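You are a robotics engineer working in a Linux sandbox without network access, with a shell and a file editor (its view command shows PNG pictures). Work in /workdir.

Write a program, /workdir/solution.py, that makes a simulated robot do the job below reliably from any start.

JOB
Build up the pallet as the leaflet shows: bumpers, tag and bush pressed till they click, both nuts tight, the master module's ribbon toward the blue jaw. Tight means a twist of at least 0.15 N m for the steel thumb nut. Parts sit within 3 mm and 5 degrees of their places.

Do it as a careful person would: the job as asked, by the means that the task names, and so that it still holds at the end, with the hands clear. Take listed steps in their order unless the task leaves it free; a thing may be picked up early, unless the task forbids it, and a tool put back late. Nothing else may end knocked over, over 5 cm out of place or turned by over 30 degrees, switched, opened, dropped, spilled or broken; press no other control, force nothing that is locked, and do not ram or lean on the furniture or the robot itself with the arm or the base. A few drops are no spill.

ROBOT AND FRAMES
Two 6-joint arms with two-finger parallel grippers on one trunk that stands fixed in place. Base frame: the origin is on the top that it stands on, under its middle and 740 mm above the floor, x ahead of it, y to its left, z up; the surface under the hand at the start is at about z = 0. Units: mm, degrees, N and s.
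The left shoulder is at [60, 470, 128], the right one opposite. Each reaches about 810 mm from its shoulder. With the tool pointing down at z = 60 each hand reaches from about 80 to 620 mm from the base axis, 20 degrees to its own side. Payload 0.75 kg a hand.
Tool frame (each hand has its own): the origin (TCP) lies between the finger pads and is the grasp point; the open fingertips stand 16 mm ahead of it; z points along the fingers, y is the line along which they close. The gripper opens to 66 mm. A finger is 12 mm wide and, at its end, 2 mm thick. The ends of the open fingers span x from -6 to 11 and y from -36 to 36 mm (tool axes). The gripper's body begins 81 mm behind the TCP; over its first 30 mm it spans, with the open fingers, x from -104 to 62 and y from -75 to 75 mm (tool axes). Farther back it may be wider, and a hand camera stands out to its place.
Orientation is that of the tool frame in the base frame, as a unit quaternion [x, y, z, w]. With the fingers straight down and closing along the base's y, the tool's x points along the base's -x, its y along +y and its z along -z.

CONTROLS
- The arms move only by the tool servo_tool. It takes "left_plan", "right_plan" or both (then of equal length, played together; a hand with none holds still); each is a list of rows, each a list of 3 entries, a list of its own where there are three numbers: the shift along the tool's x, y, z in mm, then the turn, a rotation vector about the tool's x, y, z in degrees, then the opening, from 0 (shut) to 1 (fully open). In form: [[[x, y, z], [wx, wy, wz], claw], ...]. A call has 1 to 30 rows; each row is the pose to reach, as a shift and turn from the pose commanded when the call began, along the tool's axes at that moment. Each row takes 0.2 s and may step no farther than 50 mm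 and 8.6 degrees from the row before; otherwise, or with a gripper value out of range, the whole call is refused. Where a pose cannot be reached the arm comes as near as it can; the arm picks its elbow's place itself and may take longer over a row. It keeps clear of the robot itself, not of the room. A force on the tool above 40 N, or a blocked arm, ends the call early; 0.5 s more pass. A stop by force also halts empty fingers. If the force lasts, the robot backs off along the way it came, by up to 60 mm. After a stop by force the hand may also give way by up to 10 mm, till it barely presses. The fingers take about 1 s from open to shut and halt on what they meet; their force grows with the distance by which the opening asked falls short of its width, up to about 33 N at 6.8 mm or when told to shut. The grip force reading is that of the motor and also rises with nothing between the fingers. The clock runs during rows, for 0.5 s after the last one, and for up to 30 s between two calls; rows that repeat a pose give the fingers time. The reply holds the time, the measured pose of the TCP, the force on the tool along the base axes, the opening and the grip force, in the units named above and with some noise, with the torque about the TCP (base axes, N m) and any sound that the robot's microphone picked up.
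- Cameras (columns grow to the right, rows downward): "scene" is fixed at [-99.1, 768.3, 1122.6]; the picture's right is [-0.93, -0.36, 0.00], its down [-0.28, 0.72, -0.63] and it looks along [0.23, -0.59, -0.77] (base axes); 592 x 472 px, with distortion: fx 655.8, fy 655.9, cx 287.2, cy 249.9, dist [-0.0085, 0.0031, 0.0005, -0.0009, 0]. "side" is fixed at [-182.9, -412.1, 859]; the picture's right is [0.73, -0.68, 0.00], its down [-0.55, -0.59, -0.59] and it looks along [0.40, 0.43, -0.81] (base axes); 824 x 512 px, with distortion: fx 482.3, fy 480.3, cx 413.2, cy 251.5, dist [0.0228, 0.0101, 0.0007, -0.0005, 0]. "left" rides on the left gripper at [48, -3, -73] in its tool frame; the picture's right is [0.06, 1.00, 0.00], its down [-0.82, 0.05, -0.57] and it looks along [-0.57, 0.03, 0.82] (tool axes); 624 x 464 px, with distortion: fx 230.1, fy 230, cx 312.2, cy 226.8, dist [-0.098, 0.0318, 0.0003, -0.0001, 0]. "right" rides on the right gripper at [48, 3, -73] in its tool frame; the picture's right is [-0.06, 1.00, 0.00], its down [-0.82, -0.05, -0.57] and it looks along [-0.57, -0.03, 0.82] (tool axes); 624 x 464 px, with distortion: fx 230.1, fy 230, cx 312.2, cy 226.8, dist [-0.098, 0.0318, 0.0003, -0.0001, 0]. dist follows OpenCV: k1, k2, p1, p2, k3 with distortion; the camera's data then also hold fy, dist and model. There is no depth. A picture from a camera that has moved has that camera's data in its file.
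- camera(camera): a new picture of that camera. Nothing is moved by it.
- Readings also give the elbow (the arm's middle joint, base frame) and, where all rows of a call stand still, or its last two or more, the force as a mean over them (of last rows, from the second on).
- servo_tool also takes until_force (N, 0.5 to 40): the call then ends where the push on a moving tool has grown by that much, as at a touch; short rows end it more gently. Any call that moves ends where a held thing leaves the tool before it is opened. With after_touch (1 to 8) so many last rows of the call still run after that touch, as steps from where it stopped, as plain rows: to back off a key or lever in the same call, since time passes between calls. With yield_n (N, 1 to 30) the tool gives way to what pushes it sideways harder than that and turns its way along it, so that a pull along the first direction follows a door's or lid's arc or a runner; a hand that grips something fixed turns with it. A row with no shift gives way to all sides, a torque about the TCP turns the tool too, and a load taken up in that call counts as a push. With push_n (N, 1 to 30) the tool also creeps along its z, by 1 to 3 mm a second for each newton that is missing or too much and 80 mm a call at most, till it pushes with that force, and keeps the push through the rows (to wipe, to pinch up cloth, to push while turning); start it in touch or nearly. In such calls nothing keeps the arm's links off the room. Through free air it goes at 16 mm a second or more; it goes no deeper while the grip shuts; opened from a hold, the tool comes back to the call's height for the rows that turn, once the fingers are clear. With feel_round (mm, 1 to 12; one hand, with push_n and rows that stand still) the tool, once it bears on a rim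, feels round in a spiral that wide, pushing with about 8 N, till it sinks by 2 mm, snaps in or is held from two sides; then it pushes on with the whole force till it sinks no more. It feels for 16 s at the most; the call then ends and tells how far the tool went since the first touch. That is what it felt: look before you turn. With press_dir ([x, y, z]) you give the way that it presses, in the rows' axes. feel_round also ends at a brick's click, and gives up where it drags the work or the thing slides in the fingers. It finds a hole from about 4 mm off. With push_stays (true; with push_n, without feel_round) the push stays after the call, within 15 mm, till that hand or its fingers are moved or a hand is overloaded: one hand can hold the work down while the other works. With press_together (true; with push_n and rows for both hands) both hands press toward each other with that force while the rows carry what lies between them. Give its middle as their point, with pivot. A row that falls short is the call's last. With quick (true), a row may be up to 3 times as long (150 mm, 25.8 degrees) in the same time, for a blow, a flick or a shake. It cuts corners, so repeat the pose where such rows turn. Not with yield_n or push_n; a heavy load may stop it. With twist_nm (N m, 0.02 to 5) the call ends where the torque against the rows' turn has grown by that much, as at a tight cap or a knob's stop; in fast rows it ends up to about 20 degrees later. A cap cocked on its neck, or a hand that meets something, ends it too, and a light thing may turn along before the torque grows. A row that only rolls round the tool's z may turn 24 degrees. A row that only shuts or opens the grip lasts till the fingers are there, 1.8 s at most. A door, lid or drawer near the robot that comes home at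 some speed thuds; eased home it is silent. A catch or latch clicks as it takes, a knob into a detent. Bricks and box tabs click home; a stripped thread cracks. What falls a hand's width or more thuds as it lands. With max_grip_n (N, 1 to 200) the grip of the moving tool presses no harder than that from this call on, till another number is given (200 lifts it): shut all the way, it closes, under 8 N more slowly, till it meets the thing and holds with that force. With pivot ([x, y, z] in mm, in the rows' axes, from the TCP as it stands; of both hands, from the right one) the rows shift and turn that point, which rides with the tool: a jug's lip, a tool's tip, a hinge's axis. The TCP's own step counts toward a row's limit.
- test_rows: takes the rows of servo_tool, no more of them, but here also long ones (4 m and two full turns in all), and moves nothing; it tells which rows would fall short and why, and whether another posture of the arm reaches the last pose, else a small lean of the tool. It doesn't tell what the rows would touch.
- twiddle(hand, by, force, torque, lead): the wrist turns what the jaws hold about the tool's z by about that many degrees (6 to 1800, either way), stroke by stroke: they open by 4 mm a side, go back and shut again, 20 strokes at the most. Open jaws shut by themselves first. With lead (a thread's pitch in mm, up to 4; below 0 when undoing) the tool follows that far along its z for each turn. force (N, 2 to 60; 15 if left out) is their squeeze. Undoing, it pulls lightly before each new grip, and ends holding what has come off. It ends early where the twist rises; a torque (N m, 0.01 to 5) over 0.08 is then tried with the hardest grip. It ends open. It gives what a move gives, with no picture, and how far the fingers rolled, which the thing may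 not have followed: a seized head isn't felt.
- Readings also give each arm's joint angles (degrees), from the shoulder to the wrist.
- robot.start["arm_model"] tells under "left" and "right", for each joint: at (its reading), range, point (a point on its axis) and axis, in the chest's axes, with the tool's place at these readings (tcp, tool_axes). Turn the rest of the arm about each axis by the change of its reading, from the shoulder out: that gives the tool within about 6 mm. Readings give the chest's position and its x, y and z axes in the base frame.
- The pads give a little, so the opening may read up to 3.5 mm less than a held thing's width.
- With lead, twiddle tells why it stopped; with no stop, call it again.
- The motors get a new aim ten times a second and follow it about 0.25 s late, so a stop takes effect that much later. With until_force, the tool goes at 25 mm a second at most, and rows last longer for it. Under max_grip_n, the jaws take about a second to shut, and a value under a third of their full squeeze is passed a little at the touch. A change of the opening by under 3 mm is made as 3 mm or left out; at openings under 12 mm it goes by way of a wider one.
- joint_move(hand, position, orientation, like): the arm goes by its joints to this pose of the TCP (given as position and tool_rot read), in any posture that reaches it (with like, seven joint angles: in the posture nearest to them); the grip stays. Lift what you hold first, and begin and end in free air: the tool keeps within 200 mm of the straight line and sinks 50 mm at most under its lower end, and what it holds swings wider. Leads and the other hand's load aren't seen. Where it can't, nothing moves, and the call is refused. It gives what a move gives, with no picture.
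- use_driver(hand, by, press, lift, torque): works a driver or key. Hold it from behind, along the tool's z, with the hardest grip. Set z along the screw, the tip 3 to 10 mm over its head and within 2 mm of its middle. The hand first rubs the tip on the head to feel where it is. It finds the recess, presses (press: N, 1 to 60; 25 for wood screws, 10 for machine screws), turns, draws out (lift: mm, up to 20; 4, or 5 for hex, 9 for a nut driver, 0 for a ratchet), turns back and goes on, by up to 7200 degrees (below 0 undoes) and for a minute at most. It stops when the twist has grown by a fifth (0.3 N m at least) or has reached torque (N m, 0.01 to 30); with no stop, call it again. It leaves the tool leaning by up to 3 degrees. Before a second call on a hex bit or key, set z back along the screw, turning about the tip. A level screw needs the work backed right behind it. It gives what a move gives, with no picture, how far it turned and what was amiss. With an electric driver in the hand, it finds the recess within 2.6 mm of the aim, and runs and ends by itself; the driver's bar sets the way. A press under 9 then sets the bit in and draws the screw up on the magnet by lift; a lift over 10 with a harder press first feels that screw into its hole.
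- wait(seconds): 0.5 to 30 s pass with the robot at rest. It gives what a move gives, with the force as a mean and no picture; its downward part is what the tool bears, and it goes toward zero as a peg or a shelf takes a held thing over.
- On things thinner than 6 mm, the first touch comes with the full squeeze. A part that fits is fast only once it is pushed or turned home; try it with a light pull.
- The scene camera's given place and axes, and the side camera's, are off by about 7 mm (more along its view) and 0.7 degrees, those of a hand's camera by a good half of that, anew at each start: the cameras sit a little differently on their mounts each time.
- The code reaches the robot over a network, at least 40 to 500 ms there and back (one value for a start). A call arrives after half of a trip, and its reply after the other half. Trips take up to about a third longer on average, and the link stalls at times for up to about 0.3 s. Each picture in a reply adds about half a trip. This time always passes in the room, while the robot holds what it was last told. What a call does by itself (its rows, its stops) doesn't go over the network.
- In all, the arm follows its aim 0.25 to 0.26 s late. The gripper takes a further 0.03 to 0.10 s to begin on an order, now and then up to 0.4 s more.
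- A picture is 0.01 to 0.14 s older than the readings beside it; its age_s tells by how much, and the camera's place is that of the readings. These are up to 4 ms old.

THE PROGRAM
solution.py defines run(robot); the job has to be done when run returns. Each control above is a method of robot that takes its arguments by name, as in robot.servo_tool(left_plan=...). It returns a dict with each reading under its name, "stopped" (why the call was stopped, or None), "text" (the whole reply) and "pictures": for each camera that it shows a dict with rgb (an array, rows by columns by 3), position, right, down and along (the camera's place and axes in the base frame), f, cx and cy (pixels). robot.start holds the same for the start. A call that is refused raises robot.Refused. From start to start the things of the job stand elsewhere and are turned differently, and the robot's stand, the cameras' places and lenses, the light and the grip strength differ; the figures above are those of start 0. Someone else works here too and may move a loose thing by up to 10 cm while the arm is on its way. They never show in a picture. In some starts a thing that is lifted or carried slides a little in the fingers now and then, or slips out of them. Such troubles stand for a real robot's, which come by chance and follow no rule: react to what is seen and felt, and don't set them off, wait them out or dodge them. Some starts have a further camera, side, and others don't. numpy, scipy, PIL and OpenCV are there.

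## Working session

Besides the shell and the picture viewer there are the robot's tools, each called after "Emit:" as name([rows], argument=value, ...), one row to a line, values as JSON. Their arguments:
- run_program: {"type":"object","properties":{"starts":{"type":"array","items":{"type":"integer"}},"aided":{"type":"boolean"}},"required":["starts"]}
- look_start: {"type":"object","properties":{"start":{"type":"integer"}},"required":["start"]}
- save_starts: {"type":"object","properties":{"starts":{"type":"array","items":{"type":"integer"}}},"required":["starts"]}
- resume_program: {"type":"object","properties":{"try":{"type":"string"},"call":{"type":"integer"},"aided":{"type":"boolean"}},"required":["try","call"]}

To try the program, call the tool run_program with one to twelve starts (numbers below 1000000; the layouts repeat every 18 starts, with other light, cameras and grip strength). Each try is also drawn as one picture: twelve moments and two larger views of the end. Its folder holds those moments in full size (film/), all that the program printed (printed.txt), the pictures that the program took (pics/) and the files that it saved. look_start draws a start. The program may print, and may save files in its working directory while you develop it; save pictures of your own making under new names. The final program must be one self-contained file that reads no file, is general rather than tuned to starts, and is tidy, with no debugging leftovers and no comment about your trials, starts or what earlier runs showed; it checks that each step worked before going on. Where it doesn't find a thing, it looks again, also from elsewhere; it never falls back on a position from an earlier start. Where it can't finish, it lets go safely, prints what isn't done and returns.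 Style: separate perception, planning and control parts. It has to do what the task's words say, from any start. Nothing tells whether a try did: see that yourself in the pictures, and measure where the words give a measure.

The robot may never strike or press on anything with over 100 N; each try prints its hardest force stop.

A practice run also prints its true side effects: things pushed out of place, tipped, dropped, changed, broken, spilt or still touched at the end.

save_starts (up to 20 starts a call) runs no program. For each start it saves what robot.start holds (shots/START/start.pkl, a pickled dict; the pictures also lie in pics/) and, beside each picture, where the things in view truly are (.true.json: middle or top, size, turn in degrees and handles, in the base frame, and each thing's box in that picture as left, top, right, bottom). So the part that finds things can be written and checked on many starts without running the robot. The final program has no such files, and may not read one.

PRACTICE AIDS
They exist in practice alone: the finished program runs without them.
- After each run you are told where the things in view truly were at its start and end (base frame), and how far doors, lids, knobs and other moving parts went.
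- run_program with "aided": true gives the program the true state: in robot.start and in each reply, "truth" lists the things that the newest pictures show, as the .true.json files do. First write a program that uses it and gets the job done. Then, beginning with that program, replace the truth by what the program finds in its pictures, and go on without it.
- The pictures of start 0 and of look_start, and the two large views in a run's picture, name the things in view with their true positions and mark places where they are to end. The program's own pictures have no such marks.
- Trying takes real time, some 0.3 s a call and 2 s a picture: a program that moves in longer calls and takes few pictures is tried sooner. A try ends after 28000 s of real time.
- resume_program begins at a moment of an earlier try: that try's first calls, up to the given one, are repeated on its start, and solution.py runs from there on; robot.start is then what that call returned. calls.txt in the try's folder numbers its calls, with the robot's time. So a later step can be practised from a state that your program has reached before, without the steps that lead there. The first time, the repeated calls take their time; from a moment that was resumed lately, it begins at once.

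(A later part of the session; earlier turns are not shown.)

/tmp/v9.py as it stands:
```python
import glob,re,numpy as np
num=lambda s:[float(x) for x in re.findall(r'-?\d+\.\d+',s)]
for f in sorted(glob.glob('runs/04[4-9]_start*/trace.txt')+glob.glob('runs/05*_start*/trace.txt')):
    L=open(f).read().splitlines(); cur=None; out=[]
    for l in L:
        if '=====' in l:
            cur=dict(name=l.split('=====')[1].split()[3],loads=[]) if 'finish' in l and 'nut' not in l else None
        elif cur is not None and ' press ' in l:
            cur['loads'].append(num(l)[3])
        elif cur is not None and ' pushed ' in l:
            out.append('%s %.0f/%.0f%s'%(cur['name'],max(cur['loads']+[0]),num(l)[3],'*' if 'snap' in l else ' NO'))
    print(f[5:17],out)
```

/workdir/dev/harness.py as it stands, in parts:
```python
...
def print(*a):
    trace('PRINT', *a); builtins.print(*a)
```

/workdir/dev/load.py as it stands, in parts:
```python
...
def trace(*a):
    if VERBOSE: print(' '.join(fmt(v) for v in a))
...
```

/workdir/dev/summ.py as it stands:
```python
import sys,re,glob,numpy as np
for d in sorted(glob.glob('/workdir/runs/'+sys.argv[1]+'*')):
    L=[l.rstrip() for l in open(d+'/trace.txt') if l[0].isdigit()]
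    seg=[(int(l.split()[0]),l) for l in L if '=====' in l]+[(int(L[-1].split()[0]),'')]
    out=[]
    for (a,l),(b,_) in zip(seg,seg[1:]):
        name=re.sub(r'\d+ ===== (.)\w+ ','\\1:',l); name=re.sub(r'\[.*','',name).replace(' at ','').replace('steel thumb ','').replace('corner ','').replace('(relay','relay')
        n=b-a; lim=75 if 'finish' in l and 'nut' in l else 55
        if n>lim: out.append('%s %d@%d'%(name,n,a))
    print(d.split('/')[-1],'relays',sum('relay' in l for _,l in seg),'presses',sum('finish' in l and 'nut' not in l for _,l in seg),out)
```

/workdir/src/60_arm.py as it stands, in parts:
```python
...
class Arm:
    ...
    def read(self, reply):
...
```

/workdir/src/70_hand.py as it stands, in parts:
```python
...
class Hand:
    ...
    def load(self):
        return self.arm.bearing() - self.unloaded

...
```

```bash
cd /workdir; python3 dev/summ.py 050; grep -E "=====|TRUTH" runs/050_start153/trace.txt | cut -c1-120; echo; grep -E -A14 "=====.*pillar at" runs/050_start157/trace.txt | grep -E "=====|TRUTH" ; grep -E "TRUTH" runs/050_start157/trace.txt | sed -n 8,14p; python3 /tmp/v9.py | tail -12; cat dev/harness.py | head -80
```

```text
050_start148 relays 3 presses 1 ['r:finish nut(-58, 0) 78@551']
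050_start149 relays 0 presses 1 []
050_start150 relays 6 presses 1 ['r:spacer pillar(58, 0)  61@347']
050_start151 relays 2 presses 1 []
050_start152 relays 5 presses 1 ['r:spacer pillar(58, 0)  60@364', 'r:nut(58, 0)  57@560']
050_start153 relays 0 presses 1 ['r:finish nut(58, 0) 78@396']
050_start154 relays 2 presses 2 ['l:finish nut(58, 0) 81@438']
050_start155 relays 6 presses 2 ['l:nest plate(0, 0)  109@421']
050_start156 relays 0 presses 1 []
050_start157 relays 1 presses 1 []
050_start158 relays 5 presses 1 ['l:nest plate(0, 0)  59@372']
050_start159 relays 5 presses 1 []
41 ===== left corner bumper at (-66, 66) [232.6 360.0 3.2] 8.20
67 TRUTH [0.2 -2.5] (14.00 28.00) 0 -110.00
67 ===== left corner bumper at (-66, -66) [212.8 305.5 2.7] 10.19
93 TRUTH [0.2 -2.3] (14.00 28.00) 0 -125.00
93 ===== right corner bumper at (66, -66) [224.0 -325.1 1.7] 10.31
120 TRUTH [-0.8 -1.5] (14.00 28.00) 0 -57.00
120 ===== right corner bumper at (66, 66) [225.4 -382.2 3.2] 10.59
150 TRUTH [-1.7 -3.5] (14.00 28.00) 0 -133.00
150 ===== right switch target at (26, -58) [283.0 -212.9 3.1] 18.60
176 TRUTH [-0.2 -2.2] (14.00 26.00) 0 90.00
176 ===== left data tag at (-26, -58) [192.7 247.1 2.7] 10.14
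209 TRUTH [-0.1 -2.6] (14.00 27.00) 0 -110.00
209 ===== right sleeve bush at (0, 58) [220.3 -262.5 3.5] 11.32
245 TRUTH [-0.4 -3.2] (15.00 29.00) 0 -86.00
245 ===== left finish sleeve bush at (0, 58)
264 TRUTH [0.3 -3.9] (14.00 28.00) 0 -86.00
264 ===== right spacer pillar at (58, 0) [290.7 -379.1 3.6] 10.01
300 TRUTH [-0.8 -2.9] (14.00 34.00) 0 -87.00
300 ===== left spacer pillar at (-58, 0) [293.8 338.0 2.5] 10.37
333 TRUTH [0.3 -2.6] (14.00 34.00) 0 -107.00
333 ===== left nest plate at (0, 0) [329.3 250.7 3.2] 10.88
362 TRUTH [1.6 -4.3] (34.00 51.00) 0 -90.00
362 ===== right steel thumb nut at (58, 0) [288.3 -318.9 0.6] 12.54
396 TRUTH [-0.3 -2.6] (48.00 63.00) 0 -98.00
396 ===== right finish steel thumb nut at (58, 0)
474 TRUTH [-0.3 -2.2] (42.00 57.00) 0 -119.00
474 ===== left steel thumb nut at (-58, 0) [273.0 281.3 4.9] 14.33
509 TRUTH [0.5 -3.2] (48.00 63.00) 0 -171.00
509 ===== left finish steel thumb nut at (-58, 0)
577 TRUTH [0.5 -2.9] (42.00 57.00) 0 -134.00
577 ===== right nest insert at (-11.75, 0) [351.7 -226.0 3.8] 10.68
602 TRUTH [1.3 -1.5] (42.00 55.00) 0 -94.00
602 ===== right jaw block at (19.25, 0) [354.4 -295.7 3.8] 13.31
628 TRUTH [0.6 -2.4] (42.00 63.00) 0 -94.00
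628 ===== right master module at (-11.75, 0) [356.1 -362.5 5.5] 14.68
658 TRUTH [0.9 -2.0] (52.00 79.00) 0 -94.00
658 ===== left lens sleeve at (0, 58) [249.8 215.4 2.2] 11.88
684 TRUTH [1.4 -3.6] (17.00 40.00) 0 -113.00

290 ===== left spacer pillar at (-58, 0) [238.5 343.0 2.0] 10.46
324 ===== right spacer pillar at (58, 0) [150.0 -310.8 2.8] 10.52
290 TRUTH [2.1 -0.4] (14.00 28.00) 0 -92.00
324 TRUTH [2.0 -0.4] (14.00 34.00) 0 -78.00
361 TRUTH [2.7 -0.5] (14.00 34.00) 0 180.00
392 TRUTH [2.8 -1.0] (34.00 51.00) 0 -90.00
429 TRUTH [2.9 -0.5] (48.00 63.00) 0 -108.00
499 TRUTH [2.7 -0.3] (42.00 57.00) 0 -116.00
534 TRUTH [2.3 -0.1] (48.00 63.00) 0 -139.00
050_start148 ['bush 25/28*']
050_start149 ['bush 20/23*']
050_start150 ['bush 27/29*']
050_start151 ['bush 22/24*']
050_start152 ['bush 29/31*']
050_start153 ['bush 28/30*']
050_start154 ['bumper 15/17*', 'bush 24/27*']
050_start155 ['bumper 18/21*', 'bush 25/27*']
050_start156 ['bush 24/28*']
050_start157 ['bush 22/23*']
050_start158 ['bush 27/30*']
050_start159 ['bush 23/26*']


import pickle, time, io, base64, zlib, traceback
np.set_printoptions(precision=1, suppress=True, linewidth=250)
ROBOT = None
def fmt(a):
    if isinstance(a, (float, np.floating)): return '%.2f' % a
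    if isinstance(a, np.ndarray): return '[' + ' '.join('%.1f' % v for v in a.ravel()) + ']'
    if isinstance(a, (list, tuple)): return '(' + ' '.join(fmt(v) for v in a) + ')' if len(a) else ''
    return str(a)
def trace(*a):
    if ROBOT is not None and hasattr(ROBOT, 'log'):
        ROBOT.lines.append('%d %s' % (ROBOT.n, ' '.join(fmt(v) for v in a)))
def extra_keys(r):
    return {k: v for k, v in r.items() if not k.startswith(('left_', 'right_', 'chest', 'left j', 'right j')) and k not in ('text', 'pictures', 'truth', 'time') and v is not None}
def things(r):
    t = r.get('truth') or []
    return t['things'] if isinstance(t, dict) else t
class Logged:
    def __init__(s, robot, n=0):
        s.r = robot; s.start = robot.start; s.Refused = robot.Refused; s.log = []; s.lines = []; s.n = n; s.truth = []
    def __getattr__(s, name):
        f = getattr(s.r, name)
        def g(**k):
            s.n += 1
            r = f(**k); light = dict(r)
            light['pictures'] = {c: {a: b for a, b in p.items() if a != 'rgb'} for c, p in (r.get('pictures') or {}).items()}
            s.log.append(dict(n=s.n, call=name, args=k, reply=light))
            if name == 'camera': s.truth = things(r)
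            e = {a: b for a, b in extra_keys(r).items() if (a != 'heard' or 'snap' not in str(b)) and not a.startswith(('stops so','stopped in'))}
            if e and name != 'camera': trace('REPLY', name, e)
            return r
        return g
    def note(s, **k): s.log[-1].update(k)
    def save(s):
        pickle.dump(s.log, open('log.pkl', 'wb')); open('trace.txt', 'w').write('\n'.join(s.lines) + '\n')
def dump_state(b):
    steps = [t for st in b.stages for t in st]
    class P(pickle.Pickler):
        def persistent_id(s, o):
            if o is ROBOT: return ('robot',)
            if o is b.stages: return ('stages',)
            if isinstance(o, Kind): return ('kind', o.name)
            if isinstance(o, Step): return ('step', steps.index(o))
            if o is b.workplace.base_shape: return ('base',)
            if isinstance(o, type) and globals().get(o.__name__) is o: return ('class', o.__name__)
    f = io.BytesIO(); P(f).dump(b); return f.getvalue()
def load_state(data, robot):
    stages = leaflet(); steps = [t for st in stages for t in st]
    class U(pickle.Unpickler):
        def persistent_load(s, p):
            return {'robot': lambda: robot, 'stages': lambda: stages, 'kind': lambda: [k for k in KINDS if k.name == p[1]][0],
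                    'step': lambda: steps[p[1]], 'base': pallet_shape, 'class': lambda: globals()[p[1]]}[p[0]]()
    return U(io.BytesIO(data)).load()
STATES = {}
def checkpoint(what, *a):
    if what == 'state':
        STATES[ROBOT.n] = zlib.compress(dump_state(a[0])); trace('STATE')
    elif ROBOT.truth:
        hand, step = a; p = hand.workplace.seat(step)[:3, 3]
        c = [t for t in ROBOT.truth if t['name'] == step.kind.name]
        if c:
            t = min(c, key=lambda t: norm(np.array(t['centre'][:2]) - p[:2]))
            trace('TRUTH', np.array(t['centre'][:2]) - p[:2], t['foot_top_z'], t['tilt'], t['yaw'])
RESUME = None
def experiment(builder): builder.build()
real_run = run
def run(robot):
    global ROBOT
    ROBOT = Logged(robot, RESUME[0] if RESUME else 0)
    try:
        if RESUME:
            b = load_state(zlib.decompress(base64.b64decode(RESUME[1])), ROBOT)
            try: experiment(b)
            except (Setback,DeadEnd) as e: print('Giving up', e)
            b.withdraw(); print('done', len(b.done))
        else: real_run(ROBOT)
    except Exception:
        trace(traceback.format_exc()); print(traceback.format_exc()[-600:])
    finally:
```

```bash
cd /workdir; awk '$1>=396 && $1<=577' runs/050_start153/trace.txt | grep -E "=====|stroke|twist|TRUTH" | cut -c1-150; cat > /tmp/v10.py <<'EOF'
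import glob,re,numpy as np,pickle
num=lambda s:[float(x) for x in re.findall(r'-?\d+\.\d+',s)]
import sys
for f in sorted(glob.glob('runs/'+sys.argv[1]+'*/trace.txt')):
    L=open(f).read().splitlines(); out=[]; cur=None
    for l in L:
        if '=====' in l:
            cur=[] if 'finish steel' in l else None
            if cur is not None: out.append(cur)
        elif cur is not None and ' twist ' in l: cur.append('%d'%(100*num(l)[0]))
        elif cur is not None and ' stroke ' in l and cur: cur.append('|')
    print(f[5:17],[' '.join(c) for c in out])
EOF
python3 /tmp/v10.py 050; python3 /tmp/v10.py 049
```

```text
396 TRUTH [-0.3 -2.6] (48.00 63.00) 0 -98.00
396 ===== right finish steel thumb nut at (58, 0)
403 stroke False 321.50 0.00 24.30 4.91 [-0.7 -0.8 -1.6]
413 stroke False 321.38 0.00 24.30 4.01 [-1.2 -0.7 -2.5]
420 stroke False 321.76 0.00 24.60 3.12 [-0.2 0.7 -0.1]
427 stroke False 322.23 0.00 24.80 2.23 [-1.2 -0.6 -0.5]
433 stroke False 321.99 0.00 24.30 1.33 [-0.5 -0.5 -1.3]
439 stroke False 322.02 0.00 24.30 0.44 [-1.9 -0.6 0.2]
445 stroke True 232.82 0.00 24.60 -0.21 [0.6 0.1 -0.8]
455 twist 0.07 23.80
456 twist 0.13 23.50
457 twist 0.16 23.20
458 twist 0.14 23.20
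459 twist 0.24 23.20
460 twist 0.03 0.00
460 stroke True 18.14 0.20 0.00 -0.26 [5.2 2.8 4.9]
469 twist 0.39 24.60
470 twist 0.36 24.60
470 stroke True 4.36 0.38 24.60 -0.27 [-0.6 -0.0 2.2]
474 TRUTH [-0.3 -2.2] (42.00 57.00) 0 -119.00
474 ===== left steel thumb nut at (-58, 0) [273.0 281.3 4.9] 14.33
509 TRUTH [0.5 -3.2] (48.00 63.00) 0 -171.00
509 ===== left finish steel thumb nut at (-58, 0)
518 stroke False 321.32 0.00 24.80 4.91 [-0.4 -0.2 1.6]
527 stroke False 321.10 0.00 24.00 4.02 [-0.2 0.1 0.3]
533 stroke False 320.22 0.00 24.60 3.13 [0.2 -0.3 -1.3]
540 stroke False 320.34 0.00 24.80 2.24 [-0.5 0.6 -0.0]
548 stroke False 320.92 0.00 24.00 1.34 [0.0 0.0 -0.7]
555 stroke False 320.80 0.00 24.30 0.45 [-1.1 1.4 0.9]
562 stroke True 187.70 0.00 24.80 -0.07 [-0.1 -0.3 -0.6]
569 twist 0.15 24.60
570 twist 0.16 24.60
571 twist 0.16 24.60
572 twist 0.31 24.60
573 twist 0.29 24.60
573 stroke True 13.19 0.30 24.60 -0.10 [0.1 1.1 -1.0]
577 TRUTH [0.5 -2.9] (42.00 57.00) 0 -134.00
577 ===== right nest insert at (-11.75, 0) [351.7 -226.0 3.8] 10.68
050_start148 ['14 13 22 23 28 23 22 13 11 8 14 |', '9 11 12 7 14 20 22 18 27 33 |']
050_start149 ['21 22 25 28 35 |', '19 8 7 15 16 28 30 |']
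050_start150 ['15 17 12 12 14 12 28 32 |', '27 35 |']
050_start151 ['14 17 19 22 18 28 34 |', '12 19 20 24 26 32 |']
050_start152 ['22 22 21 17 8 1 25 26 28 30 |', '28 25 17 4 11 17 27 36 |']
050_start153 ['7 13 16 14 24 3 | 39 36 |', '15 16 16 31 28 |']
050_start154 ['15 17 25 7 12 17 25 26 37 |', '19 28 32 |']
050_start155 ['15 19 24 31 35 |', '24 24 36 |']
050_start156 ['17 14 -1 21 27 26 28 35 |', '13 23 28 31 |']
050_start157 ['19 17 22 28 26 28 22 21 13 23 35 |', '23 33 32 |']
050_start158 ['14 11 16 14 19 28 23 32 |', '26 28 35 |']
050_start159 ['17 19 26 26 23 18 7 12 14 27 25 |', '18 11 6 13 18 24 26 28 39 |']
049_start125 ['8 11 17 20 19 22 26 25 28 32 |', '19 19 26 25 28 28 |']
049_start126 ['21 22 24 28 38 |', '12 18 19 31 28 |']
049_start127 ['17 22 24 20 16 13 21 26 30 34 |', '20 20 24 23 30 30 |']
049_start145 ['18 20 14 18 14 8 16 25 32 |', '13 18 25 21 30 35 |']
049_start146 ['20 14 13 10 12 31 30 |', '20 8 13 17 16 28 28 36 |']
049_start147 ['17 20 23 26 28 33 |', '16 20 19 27 32 |']
```

```bash
cd /workdir; cat > /tmp/v11.py <<'EOF'
import glob,pickle,numpy as np,sys
for d in sorted(glob.glob('runs/050_start*')+glob.glob('runs/049_start*')):
    log=pickle.load(open(d+'/log.pkl','rb')); out={}
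    for e in log:
        if e['call']!='servo_tool': continue
        side='left' if 'left_plan' in e['args'] else 'right'; rows=e['args'][side+'_plan']; r=e['reply']
        wz=rows[-1][1][2]
        if abs(wz)>250 and abs(rows[-1][0][2])<1e-9:
            key=(side,'fwd' if wz>0 else 'back')
            if not r['stopped']: out.setdefault(key,[]).append(r[side+'_torque'][2])
    print(d[5:],{k[0][0]+k[1]:'%.3f±%.3f'%(np.mean(v),np.std(v)) for k,v in sorted(out.items())})
EOF
python3 /tmp/v11.py
```

```text
049_start125 {'lback': '-0.005±0.024', 'lfwd': '0.047±0.023'}
049_start126 {'lback': '0.005±0.030', 'lfwd': '0.038±0.040', 'rback': '-0.007±0.018', 'rfwd': '0.037±0.021'}
049_start127 {'lback': '-0.018±0.025', 'lfwd': '0.024±0.022'}
049_start145 {'lback': '-0.002±0.013', 'lfwd': '0.037±0.044'}
049_start146 {'rback': '-0.003±0.016', 'rfwd': '0.038±0.021'}
049_start147 {'lback': '-0.012±0.024', 'lfwd': '0.026±0.027'}
050_start148 {'rback': '-0.009±0.025', 'rfwd': '0.043±0.028'}
050_start149 {'lback': '-0.023±0.028', 'lfwd': '0.048±0.020', 'rback': '-0.020±0.023', 'rfwd': '0.023±0.020'}
050_start150 {'lback': '-0.005±0.018', 'lfwd': '0.031±0.031'}
050_start151 {'lback': '-0.000±0.023', 'lfwd': '0.032±0.023'}
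050_start152 {'lback': '-0.002±0.027', 'lfwd': '0.036±0.027'}
050_start153 {'lback': '-0.008±0.015', 'lfwd': '0.043±0.026', 'rback': '-0.003±0.028', 'rfwd': '0.038±0.018'}
050_start154 {'lback': '-0.007±0.033', 'lfwd': '0.010±0.031'}
050_start155 {'lback': '0.007±0.027', 'lfwd': '0.028±0.030'}
050_start156 {'lback': '0.007±0.030', 'lfwd': '0.052±0.017', 'rback': '-0.018±0.013', 'rfwd': '0.035±0.017'}
050_start157 {'lback': '-0.003±0.028', 'lfwd': '0.033±0.025', 'rback': '-0.000±0.018', 'rfwd': '0.037±0.025'}
050_start158 {'lback': '0.003±0.021', 'lfwd': '0.043±0.026'}
050_start159 {'rback': '-0.001±0.029', 'rfwd': '0.033±0.045'}
```

```bash
cd /workdir; awk '$1>=355 && $1<=532' runs/050_start155/trace.txt | grep -v "  low" | cut -c1-170; awk '$1>=421 && $1<=532' runs/050_start155/trace.txt | grep -E "  low|seated" | cut -c1-100
```

```text
357 again spacer pillar 0.88 69 [-0.4 0.4 0.7 -0.3 0.2 -0.0]
359 again spacer pillar 0.85 95 [0.2 0.2 0.5 -0.2 0.0 -0.0]
362 closed 16.90 [-0.1 -0.3 0.1 -0.1 0.2 -0.2]
365 held (0.71 0.71) 98 [0.6 -0.0 0.2 -0.0 -1.4 -0.0]
368 still 0.70 0.71
382 seated pillar [-0.1 0.2 0.2]
386 at seat ((0.94 57 [-0.1 -0.3 0.9 0.0 -0.3 -0.0]) (0.95 57 [-0.2 -0.4 1.5 0.1 -0.4 0.0]))
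386 TRUTH [-0.4 1.5] (14.00 34.00) 0 -74.00
386 STATE
386 ===== left nest plate at (0, 0) [385.9 392.5 3.1] 9.94
390 again nest plate 0.67 236 [0.5 -0.2 -0.5 0.1 0.7 -0.1]
392 again nest plate 0.67 273 [0.5 -0.7 0.2 -0.1 0.0 -0.0]
396 closed 53.50 [-0.2 0.4 1.4 -0.1 0.1 0.3]
398 REPLY servo_tool {'stopped': 'stopped in row 9 (left hand): the held thing left the tool; the commanded pose is now the measured one'}
398 PRINT Trying again: the nest plate slipped out of the fingers
398 STATE
400 plate 0.29 197 [256.7 109.5 22.5] 18.98
400 plate 0.77 264 [303.1 204.2 22.4] 13.68
400 STATE
400 ===== left (relay [384.9 391.4]) [303.8 206.1 22.2] 6.93
402 again nest plate 0.83 231 [-0.7 -1.4 -0.6 -0.3 -0.1 -0.1]
404 again nest plate 0.80 254 [0.3 -0.3 0.0 0.3 0.1 -0.1]
407 closed 53.50 [0.6 0.9 0.8 -0.1 0.1 -0.0]
411 held (0.65 0.65) 271 [-0.6 0.0 0.5 -0.4 0.1 0.5]
421 STATE
421 ===== left nest plate at (0, 0) [385.1 391.2 2.9] 7.95
423 again nest plate 0.70 234 [-0.4 0.3 -0.4 -0.1 0.9 0.0]
425 again nest plate 0.70 272 [0.4 -0.2 0.3 -0.2 -0.1 -0.1]
428 closed 53.50 [-0.5 -0.0 -0.4 -0.2 0.2 -0.1]
432 held (0.77 0.77) 271 [0.0 -0.0 -0.2 -0.2 0.4 -0.1]
435 still 0.83 0.77
446 seated  plate [0.2 -0.2 8.0]
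451 still 0.86 0.77
463 seated  plate [0.3 0.2 7.9]
468 still 0.84 0.77
481 seated  plate [0.2 -0.1 8.0]
487 still 0.74 0.77
497 still 0.81 0.77
511 seated  plate [0.4 0.4 7.8]
516 still 0.75 0.77
526 seated  plate [-0.3 0.0 -0.3]
530 at seat ((0.96 237 [-0.6 0.7 -0.4 -0.3 -0.0 0.0]) (0.96 237 [-0.6 0.7 -0.4 -0.3 -0.0 0.0]))
530 TRUTH [-0.2 2.5] (34.00 51.00) 0 -90.00
530 STATE
530 ===== left steel thumb nut at (-58, 0) [323.5 407.6 5.1] 11.85
532 again steel thumb nut 0.64 81 [-1.1 0.1 -5.8 -0.0 0.8 0.0]
426   low [0.9 -1.0 3.4 -0.1] 0.00 -0.51 
427   low [0.2 0.1 0.2 -0.0] 0.34 -1.22 
435   low [0.4 0.2 7.6 0.0] 0.00 -4.18 
436   low [-0.1 0.1 5.6 0.0] -1.40 -3.67 
437   low [-0.3 0.2 3.2 0.1] -2.29 -3.58 
438   low [-0.6 -0.1 0.7 0.1] -1.00 -3.58 
439   low [0.1 0.3 -1.1 0.1] -0.65 -4.04 
439   low [0.1 0.3 16.2 0.1] -0.65 -4.04 
440   low [0.1 -0.1 14.0 0.1] 7.02 -2.91 
441   low [0.1 -0.1 14.0 0.1] 6.82 -3.43 
441   low [0.1 -0.1 14.0 0.1] 6.82 -3.43 
442   low [0.1 -0.1 13.9 0.1] 13.11 -1.52 
443   low [0.1 -0.1 14.0 0.0] 11.04 -2.49 
444   low [0.2 -0.1 14.0 0.0] 11.74 -2.52 
445   low [0.2 -0.2 14.0 0.0] 11.53 -2.88 
446   low [0.2 -0.2 14.0 0.0] 11.14 -3.15 
446 seated  plate [0.2 -0.2 8.0]
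451   low [-0.1 -0.3 7.2 0.3] 0.00 -3.72 
452   low [-0.0 0.1 4.3 -0.3] -0.11 -4.09 
453   low [0.5 0.4 2.4 -0.2] 0.50 -3.49 
454   low [0.4 0.4 -1.0 -0.2] -0.10 -4.40 
454   low [0.4 0.4 16.3 -0.2] -0.10 -4.40 
455   low [0.1 0.4 14.0 0.3] 3.99 -3.64 
456   low [0.1 0.3 13.8 0.4] 9.36 -2.83 
457   low [0.1 0.3 13.9 0.4] 8.80 -3.74 
457   low [0.1 0.3 13.9 0.4] 8.80 -3.74 
458   low [0.1 0.3 13.9 0.4] 9.42 -2.64 
459   low [0.2 0.3 13.9 0.3] 11.97 -1.84 
460   low [0.2 0.3 13.9 0.3] 10.95 -2.33 
461   low [0.2 0.3 13.9 0.1] 10.13 -2.30 
462   low [0.3 0.3 13.9 0.1] 11.60 -1.87 
463   low [0.3 0.2 13.9 0.1] 11.84 -2.17 
463 seated  plate [0.3 0.2 7.9]
468   low [0.6 -0.4 7.8 0.1] 0.00 -3.86 
469   low [0.2 0.2 5.8 0.1] 0.62 -3.34 
470   low [0.3 0.2 3.2 -0.3] -0.39 -3.43 
471   low [0.3 0.3 0.4 -0.2] -0.39 -3.74 
472   low [0.2 0.5 -0.6 0.2] 0.39 -3.70 
472   low [0.2 0.5 16.7 0.2] 0.39 -3.70 
473   low [0.2 0.2 14.4 0.2] 2.51 -3.28 
474   low [0.2 -0.1 14.0 0.2] 12.91 -1.93 
475   low [0.2 -0.0 14.0 0.2] 10.74 -2.93 
475   low [0.2 -0.0 14.0 0.2] 10.74 -2.93 
476   low [0.2 -0.1 14.0 0.2] 10.52 -2.81 
477   low [0.2 -0.1 14.0 0.2] 8.57 -2.57 
478   low [0.2 -0.1 14.1 0.2] 8.35 -1.26 
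479   low [0.2 -0.1 14.0 0.2] 11.14 -0.03 
480   low [0.2 -0.1 14.0 0.2] 10.52 -0.10 
481   low [0.2 -0.1 14.0 0.1] 10.58 0.15 
481 seated  plate [0.2 -0.1 8.0]
487   low [-1.8 -1.2 8.0 -0.2] 0.00 -3.86 
488   low [0.4 -0.2 5.8 -0.1] -0.67 -4.07 
489   low [0.2 -0.1 4.4 -0.1] 2.44 -2.99 
490   low [0.1 -0.1 4.2 0.0] 11.74 -0.87 
491   low [0.0 -0.0 4.1 0.0] 11.19 -1.98 
492   low [0.0 -0.0 4.1 0.0] 7.28 -2.98 
497   low [0.4 -0.8 7.6 -0.6] 0.00 -4.50 
498   low [-0.1 -0.2 5.0 -0.3] -0.21 -4.60 
499   low [-0.0 -0.0 4.2 -0.2] 6.48 -2.90 
500   low [0.1 0.2 4.0 -0.1] 7.92 -2.83 
501   low [0.2 0.6 2.8 0.4] -0.00 -4.51 
502   low [0.1 0.8 0.7 0.3] 0.91 -4.10 
503   low [0.0 0.6 -0.5 0.1] 1.08 -4.04 
503   low [0.0 0.6 16.8 0.1] 1.08 -4.04 
504   low [0.3 0.6 14.1 0.1] 4.82 -4.19 
505   low [0.3 0.5 13.9 0.1] 4.58 -3.88 
505   low [0.3 0.5 13.9 0.1] 4.58 -3.88 
506   low [0.3 0.5 13.9 0.1] 9.23 -1.88 
507   low [0.3 0.6 13.8 0.0] 12.26 -0.99 
508   low [0.3 0.5 13.8 0.1] 12.04 -1.63 
509   low [0.3 0.5 13.8 0.0] 11.15 -2.17 
510   low [0.3 0.4 13.8 0.0] 10.69 -2.26 
511   low [0.4 0.4 13.8 0.0] 11.12 -2.10 
511 seated  plate [0.4 0.4 7.8]
516   low [-1.0 -0.7 7.8 0.2] 0.00 -4.69 
517   low [0.7 0.3 5.6 0.3] 0.57 -4.37 
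518   low [0.2 0.1 3.4 -0.1] 1.43 -4.06 
519   low [-0.3 0.0 1.0 -0.1] 0.48 -3.93 
520   low [-0.1 0.0 -1.0 -0.1] 1.39 -4.33 
520   low [-0.1 0.0 16.3 -0.1] 1.39 -4.33 
521   low [0.0 -0.1 14.5 -0.1] 0.57 -3.82 
522   low [-0.1 -0.9 12.0 -0.1] 1.84 -3.56 
523   low [0.0 0.3 9.0 -0.0] 0.21 -4.51 
524   low [-0.1 0.2 6.9 0.0] 0.71 -3.72 
525   low [-0.3 0.0 5.7 0.0] 8.40 -2.28 
526   low [-0.3 0.0 5.7 0.0] 9.12 -3.29 
526 seated  plate [-0.3 0.0 -0.3]
```

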